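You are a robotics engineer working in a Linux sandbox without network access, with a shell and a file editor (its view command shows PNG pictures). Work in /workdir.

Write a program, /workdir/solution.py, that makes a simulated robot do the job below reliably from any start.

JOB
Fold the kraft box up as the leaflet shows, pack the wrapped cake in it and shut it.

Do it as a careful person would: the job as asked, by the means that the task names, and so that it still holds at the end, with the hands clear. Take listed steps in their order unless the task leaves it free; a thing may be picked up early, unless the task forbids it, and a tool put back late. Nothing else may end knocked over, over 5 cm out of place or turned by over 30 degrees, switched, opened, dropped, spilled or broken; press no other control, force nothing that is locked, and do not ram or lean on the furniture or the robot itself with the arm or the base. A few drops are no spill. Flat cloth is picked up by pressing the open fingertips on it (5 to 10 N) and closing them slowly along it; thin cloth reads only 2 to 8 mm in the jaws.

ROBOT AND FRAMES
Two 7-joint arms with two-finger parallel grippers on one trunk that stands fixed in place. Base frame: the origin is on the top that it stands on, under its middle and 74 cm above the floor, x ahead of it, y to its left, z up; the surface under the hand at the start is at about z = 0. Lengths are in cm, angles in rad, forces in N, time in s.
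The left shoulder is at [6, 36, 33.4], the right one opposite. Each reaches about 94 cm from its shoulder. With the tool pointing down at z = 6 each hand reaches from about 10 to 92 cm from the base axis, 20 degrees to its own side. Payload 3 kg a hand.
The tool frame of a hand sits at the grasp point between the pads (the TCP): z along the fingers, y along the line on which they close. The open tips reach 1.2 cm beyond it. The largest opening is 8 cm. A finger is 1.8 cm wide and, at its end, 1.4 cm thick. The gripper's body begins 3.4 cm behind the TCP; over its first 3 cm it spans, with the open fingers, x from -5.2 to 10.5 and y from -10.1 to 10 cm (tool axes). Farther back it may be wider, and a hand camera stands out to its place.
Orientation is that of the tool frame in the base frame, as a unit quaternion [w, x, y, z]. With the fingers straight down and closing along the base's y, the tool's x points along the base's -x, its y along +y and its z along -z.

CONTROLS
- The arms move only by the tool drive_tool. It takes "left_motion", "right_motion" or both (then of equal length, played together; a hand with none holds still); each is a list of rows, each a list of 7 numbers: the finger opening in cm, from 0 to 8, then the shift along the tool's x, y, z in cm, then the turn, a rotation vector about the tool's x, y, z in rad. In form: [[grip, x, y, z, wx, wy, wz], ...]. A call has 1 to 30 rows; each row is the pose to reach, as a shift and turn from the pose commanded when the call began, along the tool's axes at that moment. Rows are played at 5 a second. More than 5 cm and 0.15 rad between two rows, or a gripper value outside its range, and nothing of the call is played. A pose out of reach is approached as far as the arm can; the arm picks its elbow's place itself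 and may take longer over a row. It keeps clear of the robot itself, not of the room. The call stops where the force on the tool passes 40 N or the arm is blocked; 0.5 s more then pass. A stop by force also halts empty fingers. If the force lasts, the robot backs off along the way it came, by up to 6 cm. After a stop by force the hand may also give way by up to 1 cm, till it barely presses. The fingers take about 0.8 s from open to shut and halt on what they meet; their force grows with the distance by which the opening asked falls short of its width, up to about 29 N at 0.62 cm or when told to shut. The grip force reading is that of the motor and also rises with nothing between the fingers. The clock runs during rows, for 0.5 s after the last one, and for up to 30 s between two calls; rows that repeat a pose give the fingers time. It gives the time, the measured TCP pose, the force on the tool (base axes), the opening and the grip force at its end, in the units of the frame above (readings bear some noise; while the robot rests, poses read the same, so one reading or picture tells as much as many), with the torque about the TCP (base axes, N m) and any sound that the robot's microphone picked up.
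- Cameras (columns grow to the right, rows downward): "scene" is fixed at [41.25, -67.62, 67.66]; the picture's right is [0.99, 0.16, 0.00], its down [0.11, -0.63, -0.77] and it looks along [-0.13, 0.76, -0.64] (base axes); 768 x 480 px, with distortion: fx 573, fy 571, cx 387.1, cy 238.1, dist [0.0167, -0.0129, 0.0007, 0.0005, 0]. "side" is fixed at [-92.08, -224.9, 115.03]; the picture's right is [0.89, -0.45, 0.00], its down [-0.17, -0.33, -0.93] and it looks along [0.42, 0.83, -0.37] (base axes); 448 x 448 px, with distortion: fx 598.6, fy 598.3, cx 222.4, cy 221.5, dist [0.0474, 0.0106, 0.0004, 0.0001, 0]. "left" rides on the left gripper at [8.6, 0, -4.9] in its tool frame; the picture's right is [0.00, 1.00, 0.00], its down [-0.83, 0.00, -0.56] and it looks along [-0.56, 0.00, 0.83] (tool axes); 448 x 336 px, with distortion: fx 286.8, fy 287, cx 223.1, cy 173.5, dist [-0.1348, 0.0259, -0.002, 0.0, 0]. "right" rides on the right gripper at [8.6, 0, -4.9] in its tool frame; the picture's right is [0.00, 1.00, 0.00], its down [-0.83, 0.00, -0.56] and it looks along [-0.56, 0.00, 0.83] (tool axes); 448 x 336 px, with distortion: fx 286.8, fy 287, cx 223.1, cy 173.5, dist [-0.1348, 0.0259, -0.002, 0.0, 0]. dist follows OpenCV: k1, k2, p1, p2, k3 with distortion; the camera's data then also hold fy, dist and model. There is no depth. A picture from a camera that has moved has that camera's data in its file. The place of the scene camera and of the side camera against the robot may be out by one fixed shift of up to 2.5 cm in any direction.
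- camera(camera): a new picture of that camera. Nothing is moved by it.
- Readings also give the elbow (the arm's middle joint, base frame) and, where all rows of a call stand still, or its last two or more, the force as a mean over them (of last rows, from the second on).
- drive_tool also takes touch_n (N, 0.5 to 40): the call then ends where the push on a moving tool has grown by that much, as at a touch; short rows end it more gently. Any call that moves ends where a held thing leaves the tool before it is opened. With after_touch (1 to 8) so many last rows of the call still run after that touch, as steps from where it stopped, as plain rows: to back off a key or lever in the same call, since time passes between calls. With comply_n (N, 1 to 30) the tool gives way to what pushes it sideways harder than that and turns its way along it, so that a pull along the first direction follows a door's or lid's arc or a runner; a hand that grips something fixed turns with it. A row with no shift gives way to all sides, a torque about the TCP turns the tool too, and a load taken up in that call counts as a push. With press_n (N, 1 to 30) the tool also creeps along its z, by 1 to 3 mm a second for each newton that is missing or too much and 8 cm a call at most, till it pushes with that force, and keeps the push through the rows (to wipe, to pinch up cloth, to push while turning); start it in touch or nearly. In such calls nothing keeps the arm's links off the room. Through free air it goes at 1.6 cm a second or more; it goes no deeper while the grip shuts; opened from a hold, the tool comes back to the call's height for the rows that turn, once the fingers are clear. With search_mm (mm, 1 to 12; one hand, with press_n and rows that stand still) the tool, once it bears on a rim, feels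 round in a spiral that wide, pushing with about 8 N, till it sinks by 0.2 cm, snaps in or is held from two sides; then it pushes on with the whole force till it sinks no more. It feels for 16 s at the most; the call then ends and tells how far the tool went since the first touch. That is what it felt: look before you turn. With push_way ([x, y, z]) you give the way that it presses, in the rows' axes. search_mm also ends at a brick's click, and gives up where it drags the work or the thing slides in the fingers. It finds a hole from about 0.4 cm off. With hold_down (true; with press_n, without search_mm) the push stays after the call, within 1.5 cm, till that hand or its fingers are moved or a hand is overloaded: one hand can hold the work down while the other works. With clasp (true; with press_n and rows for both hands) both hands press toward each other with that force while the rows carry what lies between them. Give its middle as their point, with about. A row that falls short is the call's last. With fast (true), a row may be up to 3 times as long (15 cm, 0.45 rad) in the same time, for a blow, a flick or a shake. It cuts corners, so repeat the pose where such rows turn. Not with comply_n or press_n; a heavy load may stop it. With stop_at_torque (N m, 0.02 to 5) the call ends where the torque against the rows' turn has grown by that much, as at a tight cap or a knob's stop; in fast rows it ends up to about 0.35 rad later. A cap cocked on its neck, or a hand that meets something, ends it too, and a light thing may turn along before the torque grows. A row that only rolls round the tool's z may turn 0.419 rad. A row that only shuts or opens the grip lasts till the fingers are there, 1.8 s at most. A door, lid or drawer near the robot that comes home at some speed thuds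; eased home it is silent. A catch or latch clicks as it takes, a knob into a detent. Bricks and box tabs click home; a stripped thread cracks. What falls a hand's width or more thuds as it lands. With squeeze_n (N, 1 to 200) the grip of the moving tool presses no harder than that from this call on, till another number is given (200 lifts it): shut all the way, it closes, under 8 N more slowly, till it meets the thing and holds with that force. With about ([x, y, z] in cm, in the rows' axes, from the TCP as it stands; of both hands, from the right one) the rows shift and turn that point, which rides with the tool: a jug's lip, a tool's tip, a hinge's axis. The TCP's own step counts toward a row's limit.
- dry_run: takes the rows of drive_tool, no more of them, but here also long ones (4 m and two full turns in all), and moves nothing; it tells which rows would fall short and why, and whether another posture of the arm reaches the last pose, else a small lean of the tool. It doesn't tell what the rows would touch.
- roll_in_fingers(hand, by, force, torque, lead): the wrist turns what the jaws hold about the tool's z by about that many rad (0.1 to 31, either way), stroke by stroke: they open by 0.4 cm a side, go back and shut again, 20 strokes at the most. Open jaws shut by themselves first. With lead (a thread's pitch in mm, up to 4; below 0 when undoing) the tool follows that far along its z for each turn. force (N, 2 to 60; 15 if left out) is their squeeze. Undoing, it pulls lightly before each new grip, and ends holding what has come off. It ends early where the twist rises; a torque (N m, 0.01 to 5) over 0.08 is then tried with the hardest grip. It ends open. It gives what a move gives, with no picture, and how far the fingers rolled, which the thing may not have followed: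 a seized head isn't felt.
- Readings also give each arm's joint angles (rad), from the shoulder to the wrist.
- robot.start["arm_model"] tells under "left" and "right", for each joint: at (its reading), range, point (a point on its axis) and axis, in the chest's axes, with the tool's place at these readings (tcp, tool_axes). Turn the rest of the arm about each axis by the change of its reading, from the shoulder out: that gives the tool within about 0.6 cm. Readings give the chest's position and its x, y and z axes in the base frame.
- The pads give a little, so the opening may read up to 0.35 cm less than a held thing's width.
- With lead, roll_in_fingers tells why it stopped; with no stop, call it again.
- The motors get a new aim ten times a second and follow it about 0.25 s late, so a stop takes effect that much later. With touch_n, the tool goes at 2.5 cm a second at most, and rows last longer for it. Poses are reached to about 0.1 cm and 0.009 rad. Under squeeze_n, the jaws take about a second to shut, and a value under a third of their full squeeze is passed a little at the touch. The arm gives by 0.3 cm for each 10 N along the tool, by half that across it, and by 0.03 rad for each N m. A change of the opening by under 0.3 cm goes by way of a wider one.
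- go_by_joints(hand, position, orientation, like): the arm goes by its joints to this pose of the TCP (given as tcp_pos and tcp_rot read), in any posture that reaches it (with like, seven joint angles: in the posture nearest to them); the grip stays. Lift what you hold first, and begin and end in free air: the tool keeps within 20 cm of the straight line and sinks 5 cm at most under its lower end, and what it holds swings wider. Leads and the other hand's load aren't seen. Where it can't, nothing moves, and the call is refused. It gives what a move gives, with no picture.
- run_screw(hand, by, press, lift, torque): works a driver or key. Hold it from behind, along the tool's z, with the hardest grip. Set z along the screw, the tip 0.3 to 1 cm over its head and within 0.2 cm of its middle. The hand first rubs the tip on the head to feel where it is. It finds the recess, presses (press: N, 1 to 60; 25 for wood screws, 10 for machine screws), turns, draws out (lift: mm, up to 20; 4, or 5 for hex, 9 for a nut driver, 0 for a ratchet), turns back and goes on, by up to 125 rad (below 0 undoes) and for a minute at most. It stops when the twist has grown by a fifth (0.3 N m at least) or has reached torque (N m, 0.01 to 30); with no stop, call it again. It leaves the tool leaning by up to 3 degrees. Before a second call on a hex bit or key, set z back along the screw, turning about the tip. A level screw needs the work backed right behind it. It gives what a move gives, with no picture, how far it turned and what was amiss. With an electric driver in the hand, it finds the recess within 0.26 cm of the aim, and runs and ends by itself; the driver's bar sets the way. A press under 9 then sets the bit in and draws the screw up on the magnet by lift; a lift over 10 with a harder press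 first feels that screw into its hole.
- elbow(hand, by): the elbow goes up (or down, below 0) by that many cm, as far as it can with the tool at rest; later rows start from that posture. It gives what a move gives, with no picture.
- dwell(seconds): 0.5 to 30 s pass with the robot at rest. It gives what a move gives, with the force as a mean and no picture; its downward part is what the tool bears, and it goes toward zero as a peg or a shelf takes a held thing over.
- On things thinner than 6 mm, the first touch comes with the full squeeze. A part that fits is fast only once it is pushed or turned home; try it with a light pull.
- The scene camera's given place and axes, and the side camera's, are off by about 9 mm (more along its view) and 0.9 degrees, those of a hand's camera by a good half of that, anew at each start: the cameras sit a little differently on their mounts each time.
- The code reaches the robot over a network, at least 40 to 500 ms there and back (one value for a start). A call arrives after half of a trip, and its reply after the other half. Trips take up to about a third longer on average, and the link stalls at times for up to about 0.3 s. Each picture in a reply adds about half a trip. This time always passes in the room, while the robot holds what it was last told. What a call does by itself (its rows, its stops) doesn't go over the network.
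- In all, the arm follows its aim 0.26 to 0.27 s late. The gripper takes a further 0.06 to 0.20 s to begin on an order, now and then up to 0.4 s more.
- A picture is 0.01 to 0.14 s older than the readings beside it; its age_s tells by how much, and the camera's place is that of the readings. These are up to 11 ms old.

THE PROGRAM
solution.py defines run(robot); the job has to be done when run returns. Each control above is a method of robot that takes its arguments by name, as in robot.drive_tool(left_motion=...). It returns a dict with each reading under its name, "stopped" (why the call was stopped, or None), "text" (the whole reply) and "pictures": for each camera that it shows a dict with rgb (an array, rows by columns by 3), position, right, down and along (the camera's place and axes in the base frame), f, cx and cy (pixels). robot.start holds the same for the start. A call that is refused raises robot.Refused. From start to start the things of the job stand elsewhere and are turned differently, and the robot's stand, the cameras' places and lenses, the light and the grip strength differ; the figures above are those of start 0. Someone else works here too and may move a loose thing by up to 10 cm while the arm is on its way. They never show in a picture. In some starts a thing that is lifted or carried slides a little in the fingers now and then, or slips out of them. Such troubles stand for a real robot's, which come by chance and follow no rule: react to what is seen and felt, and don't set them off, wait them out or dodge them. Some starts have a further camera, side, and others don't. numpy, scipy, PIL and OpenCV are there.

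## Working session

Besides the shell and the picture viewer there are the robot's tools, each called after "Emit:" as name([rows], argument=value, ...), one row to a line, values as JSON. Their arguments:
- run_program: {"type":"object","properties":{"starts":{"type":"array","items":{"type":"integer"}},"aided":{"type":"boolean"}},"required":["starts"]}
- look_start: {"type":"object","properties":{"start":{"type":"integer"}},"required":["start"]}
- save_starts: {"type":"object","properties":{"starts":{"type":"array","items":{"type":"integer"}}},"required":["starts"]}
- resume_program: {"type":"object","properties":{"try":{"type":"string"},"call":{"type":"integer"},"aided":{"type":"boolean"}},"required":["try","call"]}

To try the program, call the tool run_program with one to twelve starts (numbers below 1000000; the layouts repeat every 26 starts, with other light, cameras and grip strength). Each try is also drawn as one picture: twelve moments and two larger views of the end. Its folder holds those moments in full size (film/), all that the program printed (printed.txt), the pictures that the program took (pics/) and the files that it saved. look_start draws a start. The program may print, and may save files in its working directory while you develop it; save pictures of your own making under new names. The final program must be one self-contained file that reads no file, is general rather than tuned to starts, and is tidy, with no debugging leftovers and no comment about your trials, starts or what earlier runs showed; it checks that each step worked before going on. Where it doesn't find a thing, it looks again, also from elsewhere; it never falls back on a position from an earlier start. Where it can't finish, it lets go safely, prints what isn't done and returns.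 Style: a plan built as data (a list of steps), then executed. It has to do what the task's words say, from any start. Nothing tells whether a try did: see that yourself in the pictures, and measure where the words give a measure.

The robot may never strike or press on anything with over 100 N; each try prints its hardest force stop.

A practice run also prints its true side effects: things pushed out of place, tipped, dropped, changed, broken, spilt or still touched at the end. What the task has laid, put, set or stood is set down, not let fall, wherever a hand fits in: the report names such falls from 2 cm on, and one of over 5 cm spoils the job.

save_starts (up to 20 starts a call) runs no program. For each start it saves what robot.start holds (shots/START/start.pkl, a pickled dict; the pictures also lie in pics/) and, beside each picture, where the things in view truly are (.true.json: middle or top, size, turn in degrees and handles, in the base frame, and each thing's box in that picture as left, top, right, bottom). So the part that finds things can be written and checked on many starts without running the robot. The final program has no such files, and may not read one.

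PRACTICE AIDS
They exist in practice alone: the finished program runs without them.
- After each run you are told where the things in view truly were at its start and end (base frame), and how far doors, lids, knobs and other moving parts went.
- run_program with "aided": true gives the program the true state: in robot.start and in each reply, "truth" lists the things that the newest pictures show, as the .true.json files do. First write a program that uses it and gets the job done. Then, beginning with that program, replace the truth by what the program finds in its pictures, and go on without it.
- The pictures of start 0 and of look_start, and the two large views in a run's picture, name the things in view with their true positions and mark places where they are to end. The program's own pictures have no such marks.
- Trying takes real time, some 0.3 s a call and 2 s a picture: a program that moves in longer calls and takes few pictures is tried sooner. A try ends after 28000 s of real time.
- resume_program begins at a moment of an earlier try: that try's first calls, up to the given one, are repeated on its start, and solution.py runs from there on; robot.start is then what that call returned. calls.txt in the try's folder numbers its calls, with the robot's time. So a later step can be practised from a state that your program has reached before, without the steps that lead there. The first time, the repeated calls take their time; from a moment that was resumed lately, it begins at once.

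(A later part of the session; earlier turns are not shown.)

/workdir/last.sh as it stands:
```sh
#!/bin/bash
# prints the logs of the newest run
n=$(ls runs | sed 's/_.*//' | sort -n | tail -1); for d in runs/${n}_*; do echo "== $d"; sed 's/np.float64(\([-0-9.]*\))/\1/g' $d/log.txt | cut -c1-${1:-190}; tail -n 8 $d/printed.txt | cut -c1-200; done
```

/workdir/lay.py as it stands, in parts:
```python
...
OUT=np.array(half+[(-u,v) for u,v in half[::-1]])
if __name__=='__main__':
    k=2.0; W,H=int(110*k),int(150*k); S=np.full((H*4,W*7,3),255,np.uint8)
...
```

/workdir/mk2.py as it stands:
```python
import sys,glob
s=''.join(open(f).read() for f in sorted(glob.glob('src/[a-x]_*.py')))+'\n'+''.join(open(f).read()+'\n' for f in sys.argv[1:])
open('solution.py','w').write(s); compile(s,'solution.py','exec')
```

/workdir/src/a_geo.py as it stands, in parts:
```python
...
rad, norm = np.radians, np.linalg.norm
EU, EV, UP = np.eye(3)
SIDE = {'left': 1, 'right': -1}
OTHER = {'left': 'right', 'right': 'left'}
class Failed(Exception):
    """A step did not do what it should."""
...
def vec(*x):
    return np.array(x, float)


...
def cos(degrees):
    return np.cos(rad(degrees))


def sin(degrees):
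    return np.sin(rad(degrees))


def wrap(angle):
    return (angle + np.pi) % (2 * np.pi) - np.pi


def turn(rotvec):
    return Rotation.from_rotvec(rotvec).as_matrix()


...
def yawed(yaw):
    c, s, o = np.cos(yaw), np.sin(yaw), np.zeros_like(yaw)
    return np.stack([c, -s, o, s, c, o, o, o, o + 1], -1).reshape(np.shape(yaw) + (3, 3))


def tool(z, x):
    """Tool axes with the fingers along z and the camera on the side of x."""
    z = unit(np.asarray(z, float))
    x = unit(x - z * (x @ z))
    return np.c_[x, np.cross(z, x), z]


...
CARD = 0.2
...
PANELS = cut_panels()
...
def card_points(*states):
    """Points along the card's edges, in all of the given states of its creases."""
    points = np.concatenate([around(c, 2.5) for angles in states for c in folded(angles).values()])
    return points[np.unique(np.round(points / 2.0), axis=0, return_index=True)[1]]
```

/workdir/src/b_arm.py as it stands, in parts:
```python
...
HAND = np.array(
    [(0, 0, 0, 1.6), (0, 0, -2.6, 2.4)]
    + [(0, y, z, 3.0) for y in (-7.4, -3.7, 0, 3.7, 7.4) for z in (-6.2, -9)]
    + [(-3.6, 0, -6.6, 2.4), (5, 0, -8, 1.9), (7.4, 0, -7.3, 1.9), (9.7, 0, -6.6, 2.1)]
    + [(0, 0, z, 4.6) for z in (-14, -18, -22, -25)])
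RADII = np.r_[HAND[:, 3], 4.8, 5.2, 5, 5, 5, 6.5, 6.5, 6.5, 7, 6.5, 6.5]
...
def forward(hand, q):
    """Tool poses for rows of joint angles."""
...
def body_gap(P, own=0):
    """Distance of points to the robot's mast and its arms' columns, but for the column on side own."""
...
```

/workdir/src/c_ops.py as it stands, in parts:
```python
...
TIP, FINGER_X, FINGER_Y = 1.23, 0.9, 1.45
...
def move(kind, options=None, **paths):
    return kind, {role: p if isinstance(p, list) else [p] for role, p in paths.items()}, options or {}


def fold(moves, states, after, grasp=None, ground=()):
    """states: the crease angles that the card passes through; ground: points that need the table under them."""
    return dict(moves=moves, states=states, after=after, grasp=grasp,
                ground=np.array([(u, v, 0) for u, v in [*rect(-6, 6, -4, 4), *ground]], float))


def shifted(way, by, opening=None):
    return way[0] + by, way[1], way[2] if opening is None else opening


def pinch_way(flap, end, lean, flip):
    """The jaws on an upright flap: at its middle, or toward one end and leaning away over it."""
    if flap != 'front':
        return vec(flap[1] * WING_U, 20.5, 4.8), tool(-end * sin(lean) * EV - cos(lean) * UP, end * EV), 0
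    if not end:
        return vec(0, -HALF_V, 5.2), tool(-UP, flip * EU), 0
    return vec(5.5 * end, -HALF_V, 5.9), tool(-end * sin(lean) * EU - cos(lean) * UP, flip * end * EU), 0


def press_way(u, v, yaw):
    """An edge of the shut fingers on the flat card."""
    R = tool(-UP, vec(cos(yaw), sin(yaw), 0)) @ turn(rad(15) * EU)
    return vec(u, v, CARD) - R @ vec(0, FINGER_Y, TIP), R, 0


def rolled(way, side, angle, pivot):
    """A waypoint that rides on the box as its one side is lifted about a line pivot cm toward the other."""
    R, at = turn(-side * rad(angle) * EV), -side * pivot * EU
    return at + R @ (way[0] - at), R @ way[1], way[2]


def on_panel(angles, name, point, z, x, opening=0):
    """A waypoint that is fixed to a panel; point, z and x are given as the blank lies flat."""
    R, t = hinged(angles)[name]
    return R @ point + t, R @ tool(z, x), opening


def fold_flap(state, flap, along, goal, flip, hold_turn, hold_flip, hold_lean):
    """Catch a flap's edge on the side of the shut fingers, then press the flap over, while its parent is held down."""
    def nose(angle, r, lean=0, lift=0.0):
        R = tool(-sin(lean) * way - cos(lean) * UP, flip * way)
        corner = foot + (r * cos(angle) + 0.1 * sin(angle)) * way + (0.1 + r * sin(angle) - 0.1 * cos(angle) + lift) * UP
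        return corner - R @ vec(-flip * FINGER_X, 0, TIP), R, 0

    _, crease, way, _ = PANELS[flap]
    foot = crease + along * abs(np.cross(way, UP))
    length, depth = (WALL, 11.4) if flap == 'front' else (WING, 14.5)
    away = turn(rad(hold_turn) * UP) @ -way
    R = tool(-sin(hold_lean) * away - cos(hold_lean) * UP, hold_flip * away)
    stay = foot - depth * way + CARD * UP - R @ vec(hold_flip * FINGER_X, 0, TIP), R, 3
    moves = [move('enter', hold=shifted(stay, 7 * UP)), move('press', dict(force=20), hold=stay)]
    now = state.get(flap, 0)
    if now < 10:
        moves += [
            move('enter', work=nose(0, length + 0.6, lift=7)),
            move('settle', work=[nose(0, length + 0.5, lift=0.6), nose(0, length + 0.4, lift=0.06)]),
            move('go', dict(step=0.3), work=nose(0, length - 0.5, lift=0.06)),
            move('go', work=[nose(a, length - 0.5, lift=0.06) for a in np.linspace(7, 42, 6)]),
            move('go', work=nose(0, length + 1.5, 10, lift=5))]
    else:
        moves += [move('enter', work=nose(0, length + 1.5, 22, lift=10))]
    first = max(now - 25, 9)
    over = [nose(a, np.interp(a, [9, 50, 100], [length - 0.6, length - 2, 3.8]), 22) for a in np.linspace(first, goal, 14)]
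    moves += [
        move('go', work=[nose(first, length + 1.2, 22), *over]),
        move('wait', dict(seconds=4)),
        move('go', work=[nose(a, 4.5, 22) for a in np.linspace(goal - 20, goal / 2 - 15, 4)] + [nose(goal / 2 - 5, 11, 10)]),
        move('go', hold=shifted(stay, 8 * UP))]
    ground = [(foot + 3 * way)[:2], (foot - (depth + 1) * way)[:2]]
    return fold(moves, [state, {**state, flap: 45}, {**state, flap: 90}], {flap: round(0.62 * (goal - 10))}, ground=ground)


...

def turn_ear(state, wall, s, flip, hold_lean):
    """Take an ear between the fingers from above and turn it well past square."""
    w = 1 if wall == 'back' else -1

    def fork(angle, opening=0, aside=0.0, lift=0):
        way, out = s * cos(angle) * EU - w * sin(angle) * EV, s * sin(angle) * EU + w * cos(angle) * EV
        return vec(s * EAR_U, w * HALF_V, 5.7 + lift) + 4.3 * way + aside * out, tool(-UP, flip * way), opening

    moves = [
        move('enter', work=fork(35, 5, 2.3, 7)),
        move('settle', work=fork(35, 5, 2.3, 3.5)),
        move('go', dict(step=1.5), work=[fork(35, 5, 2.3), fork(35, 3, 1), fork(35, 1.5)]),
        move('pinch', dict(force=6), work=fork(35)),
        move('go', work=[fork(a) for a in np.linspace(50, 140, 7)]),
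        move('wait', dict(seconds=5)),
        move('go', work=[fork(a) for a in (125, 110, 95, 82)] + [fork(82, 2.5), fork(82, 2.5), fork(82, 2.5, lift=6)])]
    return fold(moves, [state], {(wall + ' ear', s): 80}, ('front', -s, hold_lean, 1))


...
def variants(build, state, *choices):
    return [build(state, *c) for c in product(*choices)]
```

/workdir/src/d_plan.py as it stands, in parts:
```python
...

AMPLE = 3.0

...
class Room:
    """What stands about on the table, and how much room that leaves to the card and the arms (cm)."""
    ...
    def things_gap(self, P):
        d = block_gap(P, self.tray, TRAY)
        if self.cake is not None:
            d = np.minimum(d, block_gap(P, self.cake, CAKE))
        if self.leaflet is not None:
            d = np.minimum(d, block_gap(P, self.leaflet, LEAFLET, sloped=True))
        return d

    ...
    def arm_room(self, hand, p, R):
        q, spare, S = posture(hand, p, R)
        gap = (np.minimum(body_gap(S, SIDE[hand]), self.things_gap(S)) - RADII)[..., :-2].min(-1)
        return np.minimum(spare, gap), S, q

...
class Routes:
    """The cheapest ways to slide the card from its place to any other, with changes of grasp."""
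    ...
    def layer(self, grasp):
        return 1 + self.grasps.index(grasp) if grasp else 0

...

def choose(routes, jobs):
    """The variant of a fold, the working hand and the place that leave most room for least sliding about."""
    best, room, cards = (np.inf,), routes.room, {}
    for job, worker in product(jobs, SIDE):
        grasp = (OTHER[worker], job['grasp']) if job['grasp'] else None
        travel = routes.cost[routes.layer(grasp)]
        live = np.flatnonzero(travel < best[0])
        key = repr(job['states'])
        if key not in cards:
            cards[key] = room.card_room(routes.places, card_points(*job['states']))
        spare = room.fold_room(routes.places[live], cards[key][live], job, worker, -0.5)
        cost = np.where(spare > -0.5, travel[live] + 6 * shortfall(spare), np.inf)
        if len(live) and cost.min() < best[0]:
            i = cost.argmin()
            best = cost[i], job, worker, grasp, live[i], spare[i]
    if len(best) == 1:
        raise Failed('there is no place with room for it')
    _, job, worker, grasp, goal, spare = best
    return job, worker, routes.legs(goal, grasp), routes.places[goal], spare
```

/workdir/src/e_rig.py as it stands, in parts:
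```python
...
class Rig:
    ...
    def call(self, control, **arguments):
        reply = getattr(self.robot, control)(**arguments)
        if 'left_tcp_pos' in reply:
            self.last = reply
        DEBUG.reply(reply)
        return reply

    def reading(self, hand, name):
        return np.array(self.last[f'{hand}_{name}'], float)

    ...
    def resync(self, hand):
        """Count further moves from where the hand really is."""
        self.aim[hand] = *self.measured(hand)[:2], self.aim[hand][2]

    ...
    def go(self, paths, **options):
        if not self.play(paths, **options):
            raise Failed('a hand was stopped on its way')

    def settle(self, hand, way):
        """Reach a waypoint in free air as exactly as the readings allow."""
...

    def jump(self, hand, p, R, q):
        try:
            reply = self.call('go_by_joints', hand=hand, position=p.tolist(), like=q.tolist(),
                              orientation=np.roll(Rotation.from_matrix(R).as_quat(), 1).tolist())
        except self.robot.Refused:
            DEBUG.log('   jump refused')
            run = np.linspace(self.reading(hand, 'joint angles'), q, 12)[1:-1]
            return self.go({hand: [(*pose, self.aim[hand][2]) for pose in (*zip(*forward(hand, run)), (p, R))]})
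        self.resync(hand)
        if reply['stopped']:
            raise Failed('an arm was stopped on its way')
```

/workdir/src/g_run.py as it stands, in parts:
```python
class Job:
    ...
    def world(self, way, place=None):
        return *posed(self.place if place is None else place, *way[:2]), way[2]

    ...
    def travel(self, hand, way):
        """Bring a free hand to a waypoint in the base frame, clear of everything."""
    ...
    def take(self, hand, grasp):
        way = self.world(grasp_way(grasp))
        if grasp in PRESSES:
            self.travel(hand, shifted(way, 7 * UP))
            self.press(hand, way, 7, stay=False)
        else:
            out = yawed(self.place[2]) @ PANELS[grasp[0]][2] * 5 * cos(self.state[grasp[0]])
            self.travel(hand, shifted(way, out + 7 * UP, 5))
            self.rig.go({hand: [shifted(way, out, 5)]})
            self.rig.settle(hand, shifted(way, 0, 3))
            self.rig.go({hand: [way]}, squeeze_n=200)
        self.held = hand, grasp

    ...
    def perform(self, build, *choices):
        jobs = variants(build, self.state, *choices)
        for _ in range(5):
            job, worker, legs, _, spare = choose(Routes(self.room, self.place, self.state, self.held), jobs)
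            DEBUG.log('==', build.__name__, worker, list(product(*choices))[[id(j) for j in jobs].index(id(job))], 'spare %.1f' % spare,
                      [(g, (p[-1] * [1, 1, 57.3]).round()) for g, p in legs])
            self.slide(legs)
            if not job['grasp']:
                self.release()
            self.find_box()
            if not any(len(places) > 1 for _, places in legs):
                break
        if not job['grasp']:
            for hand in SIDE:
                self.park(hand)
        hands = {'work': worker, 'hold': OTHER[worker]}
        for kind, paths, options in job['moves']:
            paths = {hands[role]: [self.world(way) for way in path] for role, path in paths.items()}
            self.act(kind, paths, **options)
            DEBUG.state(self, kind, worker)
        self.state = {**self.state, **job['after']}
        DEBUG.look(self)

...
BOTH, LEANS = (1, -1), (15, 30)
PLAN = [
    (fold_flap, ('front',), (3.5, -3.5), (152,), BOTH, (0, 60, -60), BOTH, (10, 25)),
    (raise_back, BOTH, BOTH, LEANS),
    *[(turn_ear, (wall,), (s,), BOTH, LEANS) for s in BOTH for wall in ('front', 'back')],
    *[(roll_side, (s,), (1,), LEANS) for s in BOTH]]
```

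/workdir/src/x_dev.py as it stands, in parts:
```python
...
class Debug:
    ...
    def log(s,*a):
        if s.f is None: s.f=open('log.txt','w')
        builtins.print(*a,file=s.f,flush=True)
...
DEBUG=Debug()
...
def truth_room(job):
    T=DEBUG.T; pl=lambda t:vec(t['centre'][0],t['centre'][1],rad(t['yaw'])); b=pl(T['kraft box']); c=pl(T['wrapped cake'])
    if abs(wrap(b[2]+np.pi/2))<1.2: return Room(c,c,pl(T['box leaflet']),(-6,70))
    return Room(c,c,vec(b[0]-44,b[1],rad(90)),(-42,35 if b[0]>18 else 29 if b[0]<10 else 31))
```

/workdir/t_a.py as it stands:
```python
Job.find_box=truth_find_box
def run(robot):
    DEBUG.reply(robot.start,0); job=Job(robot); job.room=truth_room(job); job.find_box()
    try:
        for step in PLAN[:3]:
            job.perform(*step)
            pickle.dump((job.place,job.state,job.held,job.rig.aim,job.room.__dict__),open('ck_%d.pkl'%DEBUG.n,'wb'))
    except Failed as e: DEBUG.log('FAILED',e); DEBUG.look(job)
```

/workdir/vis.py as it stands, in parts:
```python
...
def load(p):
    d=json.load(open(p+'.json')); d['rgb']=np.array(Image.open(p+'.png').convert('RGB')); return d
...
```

Emit:
run_program(starts=[8], aided=true)

```text
start 8: the program ran to its end; ended at 59 s after 30 calls; force stops 1, the hardest at 40 N; side effects: kraft is still touched; kraft front is still touched; picture: runs/035_start8/film.png
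truly, at the start (base frame, cm): kraft box middle [18.6, 23.5, 0.1], turned 94.0 degrees; wrapped cake middle [8.6, 69.0, 2.7], turned -117.0 degrees; kraft box inside top [18.2, 23.5, 0.2], turned 94.0 degrees; cake tray middle [8.6, 69.0, 0.6], turned -117.0 degrees; kraft box left front ear middle [29.0, 13.2, 0.1], turned to -0.0 degrees (shut 90.0, open 0.0); kraft box front wall middle [28.3, 24.3, 0.1], turned to 0.0 degrees (shut 90.0, open 0.0); yellow t-shirt middle [0.0, 99.3, 1.1]; kraft box left wall top middle [19.9, 7.6, 0.1], turned to 0.0 degrees (shut 90.0, open 0.0); kraft box left inner wall middle [20.1, 3.8, 0.1], turned to 0.0 degrees (shut 90.0, open 0.0); kraft box left outer wall middle [19.6, 11.4, 0.1], turned to -0.0 degrees (shut 90.0, open 0.0); red t-shirt middle [21.0, 99.3, 1.1]; kraft box right front ear middle [27.3, 35.3, 0.1], turned to -0.0 degrees (shut 90.0, open 0.0)
truly, at the end (base frame, cm): kraft box middle [18.0, 17.2, 0.1], turned 90.0 degrees; wrapped cake middle [8.6, 69.0, 2.7], turned -117.0 degrees; kraft box inside top [17.6, 17.2, 0.2], turned 90.0 degrees; kraft box front wall middle [25.0, 17.2, 3.5], turned to 74.5 degrees (shut 90.0, open 0.0); kraft box back wall middle [8.3, 17.1, 0.1], turned to 0.0 degrees (shut 90.0, open 0.0); kraft box left front ear middle [25.1, 6.1, 3.4], turned to -0.1 degrees (shut 90.0, open 0.0); kraft box left outer wall middle [18.0, 5.0, 0.1], turned to 0.0 degrees (shut 90.0, open 0.0); kraft box left back ear middle [8.5, 6.1, 0.1], turned to 0.1 degrees (shut 90.0, open 0.0); kraft box left wall top middle [18.1, 1.1, 0.1], turned to -0.0 degrees (shut 90.0, open 0.0); kraft box right front ear middle [24.9, 28.3, 3.4], turned to 0.0 degrees (shut 90.0, open 0.0);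 kraft box right outer wall middle [17.9, 29.4, 0.1], turned to 0.0 degrees (shut 90.0, open 0.0); kraft box right back ear middle [8.4, 28.2, 0.1], turned to 0.1 degrees (shut 90.0, open 0.0); kraft box left inner wall middle [18.1, -2.6, 0.1], turned to -0.0 degrees (shut 90.0, open 0.0); kraft box lid middle [-1.3, 17.1, 0.1], turned to -0.0 degrees (shut 90.0, open 0.0); kraft box left lid wing middle [-1.3, 6.6, 0.1], turned to 0.1 degrees (shut 90.0, open 0.0); kraft box right wall top middle [17.9, 33.2, 0.1], turned to -0.0 degrees (shut 90.0, open 0.0)
truly, parts that move: kraft box left front ear turns from 90 (shut) to 0 (open) degrees: -0 at the start, -0.1 to -0 on the way, -0.1 at the end; kraft box front wall turns from 90 (shut) to 0 (open) degrees: 0 at the start, 0 to 103.8 on the way, 74.5 at the end; kraft box left wall top turns from 90 (shut) to 0 (open) degrees: 0 at the start, 0 to 0 on the way, -0 at the end; kraft box left inner wall turns from 90 (shut) to 0 (open) degrees: 0 at the start, 0 to 0 on the way, -0 at the end; kraft box left outer wall turns from 90 (shut) to 0 (open) degrees: -0 at the start, -0 to -0 on the way, 0 at the end; kraft box right front ear turns from 90 (shut) to 0 (open) degrees: -0 at the start, -0 to 0.1 on the way, 0 at the end; kraft box right outer wall turns from 90 (shut) to 0 (open) degrees: 0 at the start, 0 to 0 on the way, 0 at the end; kraft box back wall turns from 90 (shut) to 0 (open) degrees: -0 at the start, -0 to -0 on the way, 0 at the end
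```

```bash
cd /workdir; ./last.sh
```

```text
== runs/035_start8
   find_box [18.6 23.5 94. ] None
== fold_flap right ('front', -3.5, 152, 1, 60, 1, 25) spare -0.2 [(('left', (0, -9.5, 0)), array([21., 18., 94.]))]
   travel right stops 0 score 17.2
   find_box [18.6 23.5 94. ] [18.6 23.5 94. ]
   travel left stops 0 score 4.5
  7 slid   l [-0.8 -8.5  1.6] F [2. 1. 8.] g=0.00 |  box [20.7, 17.3, 0.1] 91.0 t0 t=16 q3 0.51 -0.01 gap 40.3
   find_box [  20.7   17.3 -269.6] [20.6 17.5 94. ]
== fold_flap right ('front', -3.5, 152, 1, 60, 1, 25) spare -0.2 []
   find_box [  20.7   17.3 -269.6] [  20.7   17.3 -269.6]
   travel left stops 0 score 5.2
   travel left stops 0 score 0.5
 12 enter  r [-65.4 -10.8  36. ] F [-0.  1. -0.] g=8.00 |  box [20.7, 17.3, 0.1] 91.0 t0 t=27 q3 0.07 -0.01 gap 29.6
 15 press  r [-65.4 -10.8  36. ] F [0. 0. 0.] g=8.00 |  box [20.7, 17.3, 0.1] 91.0 t0 t=32 q3 -0.03 -0.01 gap 32.2
   travel right stops 0 score 3.7
   jump refused
 19 enter  r [ -3.4 -15.    8.2] F [ 0. -1. -1.] g=0.00 |  box [20.7, 17.3, 0.1] 91.0 t0 t=42 q3 -0.03 0.43 gap 7.4
 24 settle r [ -3.6 -14.5   1.3] F [ 1.  0. -0.] g=0.00 |  box [20.7, 17.3, 0.1] 91.0 t0 t=49 q3 -0.03 0.35 gap 6.7
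 25 go     r [ -3.5 -14.1   1.3] F [ 1. -8. -0.] g=0.00 |  box [20.6, 17.3, 0.1] 91.0 t0 t=50 q3 -0.03 0.34 gap 6.5
 26 go     r [ -3.5 -12.4   6. ] F [ 1. -6.  4.] g=0.00 | F=40 box [20.6, 17.3, 0.1] 91.0 t0 t=52 q3 -0.03 0.48 gap 5.6
 27 go     r [ -3.5 -15.9   5.8] F [-1. -1.  0.] g=0.00 | F=15 box [20.6, 17.3, 0.1] 91.0 t0 t=54 q3 -0.03 0.60 gap 7.9
   !! stopped in row 16 (right hand): the force on the tool passed its limit at 40 N (the readings are from after the stop); the commanded pose is now the measured one
FAILED a hand was stopped on its way
  ALL F=75
```

```bash
cd /workdir && python3 - <<'E'
s=open('src/c_ops.py').read()
s=s.replace("""    return fold(moves, [state, {**state, flap: 45}, {**state, flap: 90}], {flap: round(0.62 * (goal - 10))}, ground=ground)
""","""    states = [{**state, flap: a} for a in (now, 45, 90, (90 + goal) / 2, goal)]
    if hand_gap(stay, card_points(*states[1:])) > 0.8:
        return fold(moves, states[:3], {flap: round(0.62 * (goal - 10))}, ground=ground)
""")
s=s.replace('''    return [build(state, *c) for c in product(*choices)]''','''    return [dict(job, choice=c) for c in product(*choices) if (job := build(state, *c))]''')
s=s.replace('''def rolled(''','''def hand_gap(way, points):
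    """Gap between the body of a hand and raised points of the card."""
    centres, points = way[0] + HAND[2:, :3] @ way[1].T, points[points[:, 2] > 1]
    return (cKDTree(points).query(centres)[0] - HAND[2:, 3]).min()


def rolled(''')
open('src/c_ops.py','w').write(s)
s=open('src/g_run.py').read()
s=s.replace("list(product(*choices))[[id(j) for j in jobs].index(id(job))]","job['choice']")
s=s.replace("""    (fold_flap, ('front',), (3.5, -3.5), (152,), BOTH, (0, 60, -60), BOTH, (10, 25)),""","""    (fold_flap, ('front', ('wing', 1), ('wing', -1)), BOTH, (100,), BOTH, (0, 50, -50), BOTH, (10, 25)),
    (fold_flap, ('front',), BOTH, (152,), BOTH, (0,), BOTH, (10, 25)),""")
open('src/g_run.py','w').write(s)
s=open('src/c_ops.py').read()
s=s.replace("    foot = crease + along * abs(np.cross(way, UP))\n","    foot = crease + (3.5 * along * EU if flap == 'front' else (20.5 + along) * EV)\n")
open('src/c_ops.py','w').write(s)
s=open('src/e_rig.py').read()
a=s.index("    def jump(")
s=s[:a]+'''    def jump(self, hand, p, R, q, splits=2):
        """Go by the joints to a pose; a way that is refused is taken in halves."""
        try:
            reply = self.call('go_by_joints', hand=hand, position=p.tolist(), like=q.tolist(),
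                              orientation=np.roll(Rotation.from_matrix(R).as_quat(), 1).tolist())
        except self.robot.Refused as e:
            DEBUG.log('   jump refused', splits, str(e)[:150])
            if not splits:
                return self.go({hand: [(p, R, self.aim[hand][2])]})
            half = (self.reading(hand, 'joint angles') + q) / 2
            self.jump(hand, *(x[0] for x in forward(hand, half[None])), half, splits - 1)
            return self.jump(hand, p, R, q, splits - 1)
        self.resync(hand)
        if reply['stopped']:
            raise Failed('an arm was stopped on its way')
'''
open('src/e_rig.py','w').write(s)
E
cat > feas.py <<'E'
import sys,time,pickle
exec(''.join(open(f'src/{f}.py').read() for f in('a_geo','b_arm','c_ops','d_plan')))
s=open('src/g_run.py').read(); exec(s[s.index('BOTH, '):])
L=pickle.load(open('lay.pkl','rb'))
def pl(t): return vec(t[0][0],t[0][1],rad(t[2]))
def room_of(s):
    l=L[s]; b=pl(l['kraft box']); c=pl(l['wrapped cake'])
    if 'box leaflet' in l: lf=pl(l['box leaflet']); e=(-6,70)
    else: lf=vec(b[0]-44,b[1],rad(90)); e=(-42,{10:29,8:35,15:35,20:35}.get(s,31))
    return Room(c,c,lf,e),b
if __name__=='__main__':
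  N=int(sys.argv[1])
  for s in map(int,sys.argv[2:]):
    room,place=room_of(s); state={}; held=None; print('==',s,place[:2],np.degrees(place[2]).round())
    for b,*ch in PLAN[:N]:
        t=time.time(); r=Routes(room,place,state,held); t1=time.time(); jobs=variants(b,state,*ch); name=b.__name__
        try: job,w,legs,place,spare=choose(r,jobs)
        except Failed: print(name,'NONE',np.isfinite(r.cost[0]).sum()); job=jobs[0]; state={**state,**job['after']}; held=None; continue
        print('%-10s %-5s %s spare %.1f'%(name,w,np.r_[place[:2],np.degrees(wrap(place[2]))].round(),spare),job['choice'],[(g[0][0],g[1][1:],len(p)) for g,p in legs],'%.0f+%.0fs'%(t1-t,time.time()-t1),flush=True)
        state={**state,**job['after']}; held=(OTHER[w],job['grasp']) if job['grasp'] else None
E
python3 feas.py 9 8 20 16
```

```text
== 8 [18.6 23.5] 94.0
fold_flap  right [21. 16. 94.] spare 2.5 ('front', -1, 100, 1, 50, -1, 25) [('l', (-9.5, 0), 7)] 0+3s
fold_flap  right [27. 10.  4.] spare 1.2 ('front', 1, 152, 1, 0, 1, 25) [('r', (0, 0, -1), 19)] 2+6s
raise_back left  [ 25. -24. -26.] spare 2.2 (-1, 1, 30) [('r', (1, 30, 1), 25)] 2+3s
turn_ear NONE 3953
turn_ear   right [  25.   24. -156.] spare 2.1 ('back', 1, -1, 30) [('r', (1, 30, 1), 29), ('l', (-1, 30, 1), 19)] 1+1s
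turn_ear NONE 4309
turn_ear   right [  25.   14. -136.] spare 2.1 ('back', -1, -1, 30) [('r', (-1, 15, 1), 9), ('l', (1, 30, 1), 1)] 2+1s
roll_side  right [ 27.  16. -16.] spare 1.3 (1, 1, 30) [('l', (1, 30, 1), 24), ('l', (-1, 30, 1), 1)] 1+1s
roll_side  left  [ 31.  -8. -86.] spare -0.0 (-1, 1, 30) [('l', (-1, 30, 1), 1), ('r', (1, 30, 1), 22)] 1+1s
== 20 [19.  20.9] 101.0
fold_flap  right [ 21.  13. 101.] spare 3.0 ('front', -1, 100, 1, 50, -1, 25) [('r', (0, 180), 7)] 0+3s
fold_flap  right [27.  5.  1.] spare 1.3 ('front', 1, 152, 1, 0, 1, 25) [('r', (0, 0, -1), 21)] 2+6s
raise_back left  [ 25. -25. -29.] spare 1.8 (-1, 1, 30) [('r', (1, 30, 1), 22)] 3+4s
turn_ear NONE 3871
turn_ear   right [  25.   23. -159.] spare 2.1 ('back', 1, -1, 30) [('r', (1, 30, 1), 27), ('l', (-1, 30, 1), 18)] 1+1s
turn_ear NONE 4228
turn_ear   right [  25.   15. -129.] spare 2.1 ('back', -1, -1, 30) [('r', (-1, 15, 1), 9), ('l', (1, 30, 1), 1)] 2+1s
roll_side  right [27. 17. -9.] spare 1.3 (1, 1, 30) [('l', (1, 30, 1), 22), ('l', (-1, 30, 1), 4)] 1+1s
roll_side  right [  25.   -3. -119.] spare 0.3 (-1, 1, 30) [('l', (-1, 30, 1), 4), ('l', (1, 30, 1), 24)] 1+1s
== 16 [12.8 15.9] -79.0
fold_flap  right [ 13.  16. -79.] spare 2.3 (('wing', 1), 1, 100, 1, -50, 1, 25) [] 0+2s
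fold_flap  right [33. -0. 91.] spare -0.1 ('front', -1, 152, 1, 0, 1, 10) [('r', (-1, 0, 1), 25), ('r', (-1, 25, 1), 22)] 1+2s
raise_back right [ 35.  18. 111.] spare 2.0 (-1, 1, 30) [('l', (1, 30, 1), 14)] 1+3s
turn_ear NONE 2563
turn_ear   left  [ 41. -10.  91.] spare 1.9 ('back', 1, -1, 30) [('l', (1, 30, 1), 11), ('r', (-1, 30, 1), 12)] 1+1s
turn_ear NONE 2733
turn_ear   right [ 37.   8. 111.] spare 2.1 ('back', -1, -1, 30) [('r', (-1, 30, 1), 8), ('l', (1, 30, 1), 8)] 1+1s
roll_side  left  [ 41. -18. 151.] spare 1.6 (1, 1, 30) [('l', (1, 30, 1), 8), ('r', (-1, 30, 1), 16)] 1+1s
roll_side  left  [ 41. -28. -99.] spare 2.0 (-1, 1, 30) [('r', (-1, 30, 1), 20), ('r', (1, 30, 1), 5)] 1+1s
```

```bash
cd /workdir && python3 - <<'E'
s=open('src/c_ops.py').read()
s=s.replace('''def hand_gap(''','''def prop_way(point, away, lean, flip):
    """Two fingertips that press on a point from above, with the hand leaning toward away."""
    R = tool(-sin(lean) * away - cos(lean) * UP, flip * away)
    return point - R @ vec(flip * FINGER_X, 0, TIP), R, 3


def propped(stay, moves):
    return [move('enter', hold=shifted(stay, 7 * UP)), move('press', dict(force=20), hold=stay), *moves,
            move('go', hold=shifted(stay, 8 * UP))]


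def hand_gap(''')
a=s.index("    away = turn(rad(hold_turn)"); b=s.index("    now = state.get(flap, 0)")
s=s[:a]+'''    stay = prop_way(foot - depth * way + CARD * UP, turn(rad(hold_turn) * UP) @ -way, hold_lean, hold_flip)
'''+s[b:]
s=s.replace("""        moves += [
            move('enter', work=nose(0, length + 0.6""","""        moves = [
            move('enter', work=nose(0, length + 0.6""").replace("        moves += [move('enter', work=nose(0, length + 1.5","        moves = [move('enter', work=nose(0, length + 1.5")
s=s.replace("""[nose(goal / 2 - 5, 11, 10)]),
        move('go', hold=shifted(stay, 8 * UP))]""","""[nose(goal / 2 - 5, 11, 10)])]""")
s=s.replace("return fold(moves, states[:3],","return fold(propped(stay, moves), states[:3],")
s=s.replace("def turn_ear(state, wall, s, flip, hold_lean):","def turn_ear(state, wall, s, flip, hold_turn, hold_flip):")
s=s.replace("    return fold(moves, [state], {(wall + ' ear', s): 80}, ('front', -s, hold_lean, 1))","""    stay = prop_way(vec(-s * 14, 0, CARD), yawed(rad(hold_turn)) @ (-s * EU), 20, hold_flip)
    if hand_gap(stay, card_points(state)) > 0.8:
        return fold(propped(stay, moves), [state], {(wall + ' ear', s): 80}, ground=[(-s * 16, 0)])""")
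open('src/c_ops.py','w').write(s)
s=open('src/g_run.py').read()
s=s.replace("(turn_ear, (wall,), (s,), BOTH, LEANS)","(turn_ear, (wall,), (s,), BOTH, (0, 45, -45), BOTH)")
open('src/g_run.py','w').write(s)
E
python3 feas.py 9 8; sed -i 's/PLAN\[:3\]/PLAN/' t_a.py; python3 mk2.py t_a.py
```

```text
== 8 [18.6 23.5] 94.0
fold_flap  right [21. 16. 94.] spare 2.5 ('front', -1, 100, 1, 50, -1, 25) [('l', (-9.5, 0), 7)] 0+3s
fold_flap  right [27. 10.  4.] spare 1.2 ('front', 1, 152, 1, 0, 1, 25) [('r', (0, 0, -1), 19)] 3+7s
raise_back left  [ 25. -24. -26.] spare 2.2 (-1, 1, 30) [('r', (1, 30, 1), 25)] 3+3s
turn_ear NONE 3953
Traceback (most recent call last):
  File "/workdir/feas.py", line 17, in <module>
    try: job,w,legs,place,spare=choose(r,jobs)
                                ~~~~~~^^^^^^^^
  File "<string>", line 616, in choose
Failed: there is no place with room for it

During handling of the above exception, another exception occurred:

Traceback (most recent call last):
  File "/workdir/feas.py", line 18, in <module>
    except Failed: print(name,'NONE',np.isfinite(r.cost[0]).sum()); job=jobs[0]; state={**state,**job['after']}; held=None; continue
                                                                        ~~~~^^^
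IndexError: list index out of range
```

Emit:
run_program(starts=[8], aided=true)

```text
start 8: the program ran to its end; ended at 144 s after 65 calls; force stops 1, the hardest at 40 N; side effects: kraft front is still touched; picture: runs/036_start8/film.png
truly, at the start (base frame, cm): kraft box middle [18.6, 23.5, 0.1], turned 94.0 degrees; wrapped cake middle [8.6, 69.0, 2.7], turned -117.0 degrees; kraft box inside top [18.2, 23.5, 0.2], turned 94.0 degrees; cake tray middle [8.6, 69.0, 0.6], turned -117.0 degrees; kraft box left front ear middle [29.0, 13.2, 0.1], turned to -0.0 degrees (shut 90.0, open 0.0); kraft box front wall middle [28.3, 24.3, 0.1], turned to 0.0 degrees (shut 90.0, open 0.0); yellow t-shirt middle [0.0, 99.3, 1.1]; kraft box left wall top middle [19.9, 7.6, 0.1], turned to 0.0 degrees (shut 90.0, open 0.0); kraft box left inner wall middle [20.1, 3.8, 0.1], turned to 0.0 degrees (shut 90.0, open 0.0); kraft box left outer wall middle [19.6, 11.4, 0.1], turned to -0.0 degrees (shut 90.0, open 0.0); red t-shirt middle [21.0, 99.3, 1.1]; kraft box right front ear middle [27.3, 35.3, 0.1], turned to -0.0 degrees (shut 90.0, open 0.0)
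truly, at the end (base frame, cm): kraft box middle [27.8, 7.2, 0.1], turned 3.0 degrees; wrapped cake middle [8.6, 69.0, 2.7], turned -117.0 degrees; kraft box inside top [27.7, 7.6, 0.2], turned 3.0 degrees; kraft box right front ear middle [39.2, 0.4, 3.3], turned to 0.0 degrees (shut 90.0, open 0.0); kraft box front wall middle [28.2, -0.2, 3.4], turned to 68.9 degrees (shut 90.0, open 0.0); kraft box right outer wall middle [39.9, 7.8, 0.0], turned to -1.2 degrees (shut 90.0, open 0.0); kraft box right wall top middle [43.8, 8.0, -0.1], turned to -0.1 degrees (shut 90.0, open 0.0); kraft box left front ear middle [17.1, -0.7, 3.3], turned to 0.0 degrees (shut 90.0, open 0.0); kraft box right inner wall middle [47.5, 8.2, -0.2], turned to -0.0 degrees (shut 90.0, open 0.0); kraft box right back ear middle [38.3, 17.3, 0.1], turned to 0.1 degrees (shut 90.0, open 0.0); kraft box back wall middle [27.3, 16.9, 0.1], turned to -0.1 degrees (shut 90.0, open 0.0); kraft box left outer wall middle [15.6, 6.6, 0.1], turned to -0.0 degrees (shut 90.0, open 0.0); kraft box left wall top middle [11.8, 6.4, 0.1], turned to 0.0 degrees (shut 90.0, open 0.0); kraft box left back ear middle [16.2, 16.1, 0.1], turned to 0.0 degrees (shut 90.0, open 0.0); kraft box left inner wall middle [8.0, 6.2, 0.1], turned to 0.0 degrees (shut 90.0, open 0.0); kraft box right lid wing middle [37.2, 27.1, 0.1], turned to 0.3 degrees (shut 90.0, open 0.0)
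truly, parts that move: kraft box left front ear turns from 90 (shut) to 0 (open) degrees: -0 at the start, -0 to -0 on the way, 0 at the end; kraft box front wall turns from 90 (shut) to 0 (open) degrees: 0 at the start, 0 to 93.5 on the way, 68.9 at the end; kraft box left wall top turns from 90 (shut) to 0 (open) degrees: 0 at the start, 0 to 0 on the way, 0 at the end; kraft box left inner wall turns from 90 (shut) to 0 (open) degrees: 0 at the start, 0 to 0 on the way, 0 at the end; kraft box left outer wall turns from 90 (shut) to 0 (open) degrees: -0 at the start, -0 to -0 on the way, -0 at the end; kraft box right front ear turns from 90 (shut) to 0 (open) degrees: -0 at the start, -0 to -0 on the way, 0 at the end; kraft box right outer wall turns from 90 (shut) to 0 (open) degrees: 0 at the start, -1.2 to 0.1 on the way, -1.2 at the end; kraft box back wall turns from 90 (shut) to 0 (open) degrees: -0 at the start, -0.2 to -0 on the way, -0.1 at the end
```

```bash
cd /workdir; ./last.sh | grep -v 'travel\|find_box'
```

```text
== runs/036_start8
== fold_flap right ('front', -1, 100, 1, 50, -1, 25) spare 2.5 [(('left', (0, -9.5, 0)), array([21., 16., 94.]))]
  7 slid   l [-1.1 -8.6  1.6] F [3. 0. 7.] g=0.00 |  box [20.9, 15.5, 0.1] 88.0 t0 t=18 q3 0.52 -0.00 gap 38.8
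== fold_flap right ('front', -1, 100, 1, 50, -1, 25) spare 1.8 []
 12 enter  r [-63.2 -12.9  36. ] F [-0.  1.  1.] g=8.00 |  box [20.9, 15.5, 0.1] 88.0 t0 t=28 q3 0.07 -0.00 gap 29.0
 15 press  r [-63.2 -12.9  36. ] F [-0.  0. -0.] g=8.00 |  box [20.8, 15.4, 0.1] 88.0 t0 t=33 q3 -0.01 -0.00 gap 31.5
 18 enter  r [ -3.6 -14.8   8.2] F [-0. -0. -0.] g=0.01 |  box [20.8, 15.4, 0.1] 88.0 t0 t=38 q3 -0.01 0.01 gap 8.4
 24 settle r [ -3.6 -14.6   1.3] F [ 0. -0. -0.] g=0.01 |  box [20.8, 15.4, 0.1] 88.0 t0 t=46 q3 -0.01 0.12 gap 7.5
 25 go     r [ -3.7 -14.    1.3] F [-0. -8.  2.] g=0.01 |  box [20.8, 15.4, 0.1] 88.0 t0 t=47 q3 -0.01 0.16 gap 7.3
 26 go     r [ -3.5 -12.4   5.9] F [-3. -7.  3.] g=0.01 | F=39 box [20.7, 15.4, 0.1] 89.0 t0 t=50 q3 -0.01 0.38 gap 6.3
 27 go     r [ -3.4 -16.2   6.2] F [ 1. -1. -1.] g=0.01 | F=14 box [20.7, 15.4, 0.1] 89.0 t0 t=51 q3 -0.01 0.51 gap 8.9
 28 go     r [-3.4 -7.1  4.7] F [-0. -4.  0.] g=0.01 | F=94 box [20.7, 15.4, 0.1] 89.0 t0 t=55 q3 -0.01 0.66 gap 4.5
 29 wait   r [-3.4 -7.1  4.7] F [ 0. -2.  1.] g=0.01 | F=93 box [20.7, 15.4, 0.1] 89.0 t0 t=60 q3 -0.01 0.66 gap 4.5
 30 go     r [ -3.3 -15.1   8.9] F [ 0. -1.  0.] g=0.01 | F=52 box [20.7, 15.4, 0.1] 89.0 t0 t=62 q3 -0.01 0.55 gap 8.9
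 31 go     r [ -3.3 -15.1   8.9] F [ 0. -0. -1.] g=0.01 | F=52 box [20.7, 15.4, 0.1] 89.0 t0 t=63 q3 0.08 0.55 gap 10.0
  ALL F=52
== fold_flap right ('front', 1, 152, 1, 0, 1, 25) spare 1.0 [(('right', ('front', 1, 30, 1)), array([27.,  6., -2.]))]
 44 slid   r [ 5.8 -5.9  6.3] F [ 0.  4. 14.] g=0.82 | F=58 box [27.6, 9.1, 0.1] -2.0 t0 t=98 q3 -0.00 0.58 gap 36.2
== fold_flap right ('front', 1, 152, 1, 0, 1, 25) spare 1.2 [(('right', ('front', 1, 30, 1)), array([28.,  5., -2.]))]
 54 slid   r [ 5.8 -5.8  6.5] F [-0.  3. 11.] g=0.71 | F=61 box [28.0, 8.1, 0.1] -2.0 t0 t=121 q3 -0.00 0.06 gap 36.9
== fold_flap right ('front', 1, 152, 1, 0, 1, 25) spare 1.5 [(('right', ('front', 1, 30, 1)), array([ 24., -28.,  49.]))]
   !! stopped in row 4 (right hand): the force on the tool passed its limit at 40 N (the readings are from after the stop); the commanded pose is now the measured one
FAILED a hand was stopped on its way
  ALL F=69 ro=-1
```

```bash
cd /workdir && python3 - <<'E'
s=open('src/c_ops.py').read()
a=s.index("def pinch_way("); b=s.index("def press_way(")
s=s[:a]+'''def pinch_way(flap, end, lean, flip, angle=90):
    """The jaws on a raised flap: at its middle, or toward one end and leaning away over it."""
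    _, crease, way, _ = PANELS[flap]
    along = (end or 1) * (EU if flap == 'front' else EV)
    point = crease + ((5.8 * way + 5.5 * along if end else 5.1 * way) if flap == 'front' else 4.7 * way + 20.5 * EV)
    return on_panel({flap: angle}, flap, point, -sin(lean) * along - cos(lean) * way, flip * along)


'''+s[b:]
s=s.replace("vec(-s * 14, 0, CARD)","vec(-s * 19.5, 0, CARD)").replace("(-s * 16, 0)","(-s * 21, 0)")
open('src/c_ops.py','w').write(s)
s=open('src/g_run.py').read()
a=s.index("            out = yawed(self.place[2])"); b=s.index("        self.held = hand, grasp")
s=s[:a]+'''            slant = np.clip(self.state[grasp[0]], 65, 105)
            near = self.world(pinch_way(*grasp, slant))
            aside = self.world(pinch_way(*grasp, self.state[grasp[0]]))[0] - near[0]
            self.travel(hand, shifted(near, aside - 7 * near[1][:, 2], 5))
            self.rig.go({hand: [shifted(near, aside, 5)]})
            self.rig.go({hand: [shifted(near, aside, 0)]}, squeeze_n=4)
            DEBUG.state(self, 'take1', hand)
            self.rig.go({hand: [near, *(self.world(pinch_way(*grasp, a)) for a in np.linspace(slant, 90, 4)[1:])]}, step=1)
            DEBUG.state(self, 'take2', hand)
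            self.rig.settle(hand, way)
            self.rig.go({hand: [way]}, squeeze_n=200)
            DEBUG.state(self, 'take3', hand)
'''+s[b:]
s=s.replace("choose(Routes(self.room, self.place, self.state, self.held), jobs)","choose(Routes(self.room, self.place, self.state, self.held), jobs, 1 + 3 * n)").replace("for _ in range(5):\n            job,","for n in range(5):\n            job,")
open('src/g_run.py','w').write(s)
s=open('src/d_plan.py').read()
s=s.replace("def choose(routes, jobs):","def choose(routes, jobs, reluctance=1):").replace("travel = routes.cost[routes.layer(grasp)]","travel = reluctance * routes.cost[routes.layer(grasp)]")
s=s.replace("AMPLE = 3.0","AMPLE = 2.2")
s=s.replace("gap = (np.minimum(body_gap(S, SIDE[hand]), self.things_gap(S)) - RADII)[..., :-2].min(-1)","gap = (np.minimum(body_gap(S, SIDE[hand]), self.things_gap(S)) - RADII)[..., :-2].min(-1)")
open('src/d_plan.py','w').write(s)
E
python3 feas.py 9 8; python3 mk2.py t_a.py
```

```text
== 8 [18.6 23.5] 94.0
fold_flap  right [21. 16. 94.] spare 2.5 ('front', -1, 100, 1, 50, -1, 25) [('l', (-9.5, 0), 7)] 0+2s
fold_flap  right [27. 10.  4.] spare 1.2 ('front', 1, 152, 1, 0, 1, 25) [('r', (0, 0, -1), 19)] 2+6s
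raise_back left  [ 25. -22. -26.] spare 2.1 (-1, 1, 30) [('r', (1, 30, 1), 24)] 2+3s
turn_ear   right [27.  2. 44.] spare 1.2 ('front', 1, -1, 0, -1) [('r', (1, 30, 1), 22)] 1+1s
turn_ear   right [ 29.  30. -96.] spare 1.8 ('back', 1, -1, 0, 1) [('r', (1, 15, 1), 35)] 1+1s
turn_ear   right [27. 12. 74.] spare 1.4 ('front', -1, -1, -45, 1) [('r', (1, 15, 1), 42)] 1+2s
turn_ear   right [27. 12. 74.] spare 1.2 ('back', -1, 1, -45, 1) [] 1+2s
roll_side  right [ 27.  16. -16.] spare 1.3 (1, 1, 30) [('r', (1, 30, 1), 26), ('l', (-1, 30, 1), 1)] 2+1s
roll_side  left  [ 31.  -8. -86.] spare -0.0 (-1, 1, 30) [('l', (-1, 30, 1), 1), ('r', (1, 30, 1), 22)] 1+1s
```

Emit:
run_program(starts=[8], aided=true)

```text
start 8: the program ran to its end; ended at 253 s after 108 calls; force stops 0; side effects: none; picture: runs/037_start8/film.png
truly, at the start (base frame, cm): kraft box middle [18.6, 23.5, 0.1], turned 94.0 degrees; wrapped cake middle [8.6, 69.0, 2.7], turned -117.0 degrees; kraft box inside top [18.2, 23.5, 0.2], turned 94.0 degrees; cake tray middle [8.6, 69.0, 0.6], turned -117.0 degrees; kraft box left front ear middle [29.0, 13.2, 0.1], turned to -0.0 degrees (shut 90.0, open 0.0); kraft box front wall middle [28.3, 24.3, 0.1], turned to 0.0 degrees (shut 90.0, open 0.0); yellow t-shirt middle [0.0, 99.3, 1.1]; kraft box left wall top middle [19.9, 7.6, 0.1], turned to 0.0 degrees (shut 90.0, open 0.0); kraft box left inner wall middle [20.1, 3.8, 0.1], turned to 0.0 degrees (shut 90.0, open 0.0); kraft box left outer wall middle [19.6, 11.4, 0.1], turned to -0.0 degrees (shut 90.0, open 0.0); red t-shirt middle [21.0, 99.3, 1.1]; kraft box right front ear middle [27.3, 35.3, 0.1], turned to -0.0 degrees (shut 90.0, open 0.0)
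truly, at the end (base frame, cm): kraft box middle [26.6, 3.2, 0.1], turned 50.0 degrees; wrapped cake middle [8.6, 69.0, 2.7], turned -117.0 degrees; kraft box inside top [26.3, 3.4, 0.2], turned 50.0 degrees; kraft box left wall top middle [16.4, -9.1, 0.1], turned to 0.1 degrees (shut 90.0, open 0.0); kraft box left inner wall middle [13.9, -12.0, 0.1], turned to 0.1 degrees (shut 90.0, open 0.0); kraft box left outer wall middle [18.8, -6.2, 0.1], turned to 0.1 degrees (shut 90.0, open 0.0); kraft box left front ear middle [25.9, -10.0, 3.4], turned to -33.0 degrees (shut 90.0, open 0.0); kraft box left back ear middle [12.3, 0.7, 0.8], turned to 0.4 degrees (shut 90.0, open 0.0); kraft box left lid wing middle [8.7, 5.8, 7.6], turned to 49.8 degrees (shut 90.0, open 0.0); kraft box front wall middle [31.6, -0.9, 3.7], turned to 85.1 degrees (shut 90.0, open 0.0); kraft box back wall middle [19.3, 9.4, 0.8], turned to 11.8 degrees (shut 90.0, open 0.0); kraft box lid middle [13.6, 14.1, 6.2], turned to 38.6 degrees (shut 90.0, open 0.0); kraft box tuck flap middle [9.1, 17.8, 13.3], turned to -0.0 degrees (shut 90.0, open 0.0); kraft box right front ear middle [38.9, 7.3, 3.5], turned to -8.1 degrees (shut 90.0, open 0.0); kraft box right outer wall middle [34.5, 12.5, 0.1], turned to 0.1 degrees (shut 90.0, open 0.0); kraft box right back ear middle [26.5, 17.8, 0.8], turned to 0.2 degrees (shut 90.0, open 0.0)
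truly, parts that move: kraft box left front ear turns from 90 (shut) to 0 (open) degrees: -0 at the start, -33.2 to 0.1 on the way, -33 at the end; kraft box front wall turns from 90 (shut) to 0 (open) degrees: 0 at the start, 0 to 147.9 on the way, 85.1 at the end; kraft box left wall top turns from 90 (shut) to 0 (open) degrees: 0 at the start, 0 to 0.1 on the way, 0.1 at the end; kraft box left inner wall turns from 90 (shut) to 0 (open) degrees: 0 at the start, 0 to 0.1 on the way, 0.1 at the end; kraft box left outer wall turns from 90 (shut) to 0 (open) degrees: -0 at the start, -0.2 to 0.6 on the way, 0.1 at the end; kraft box right front ear turns from 90 (shut) to 0 (open) degrees: -0 at the start, -22.8 to -0 on the way, -8.1 at the end; kraft box right outer wall turns from 90 (shut) to 0 (open) degrees: 0 at the start, -0.2 to 0.3 on the way, 0.1 at the end; kraft box back wall turns from 90 (shut) to 0 (open) degrees: -0 at the start, -0.1 to 37.7 on the way, 11.8 at the end
```

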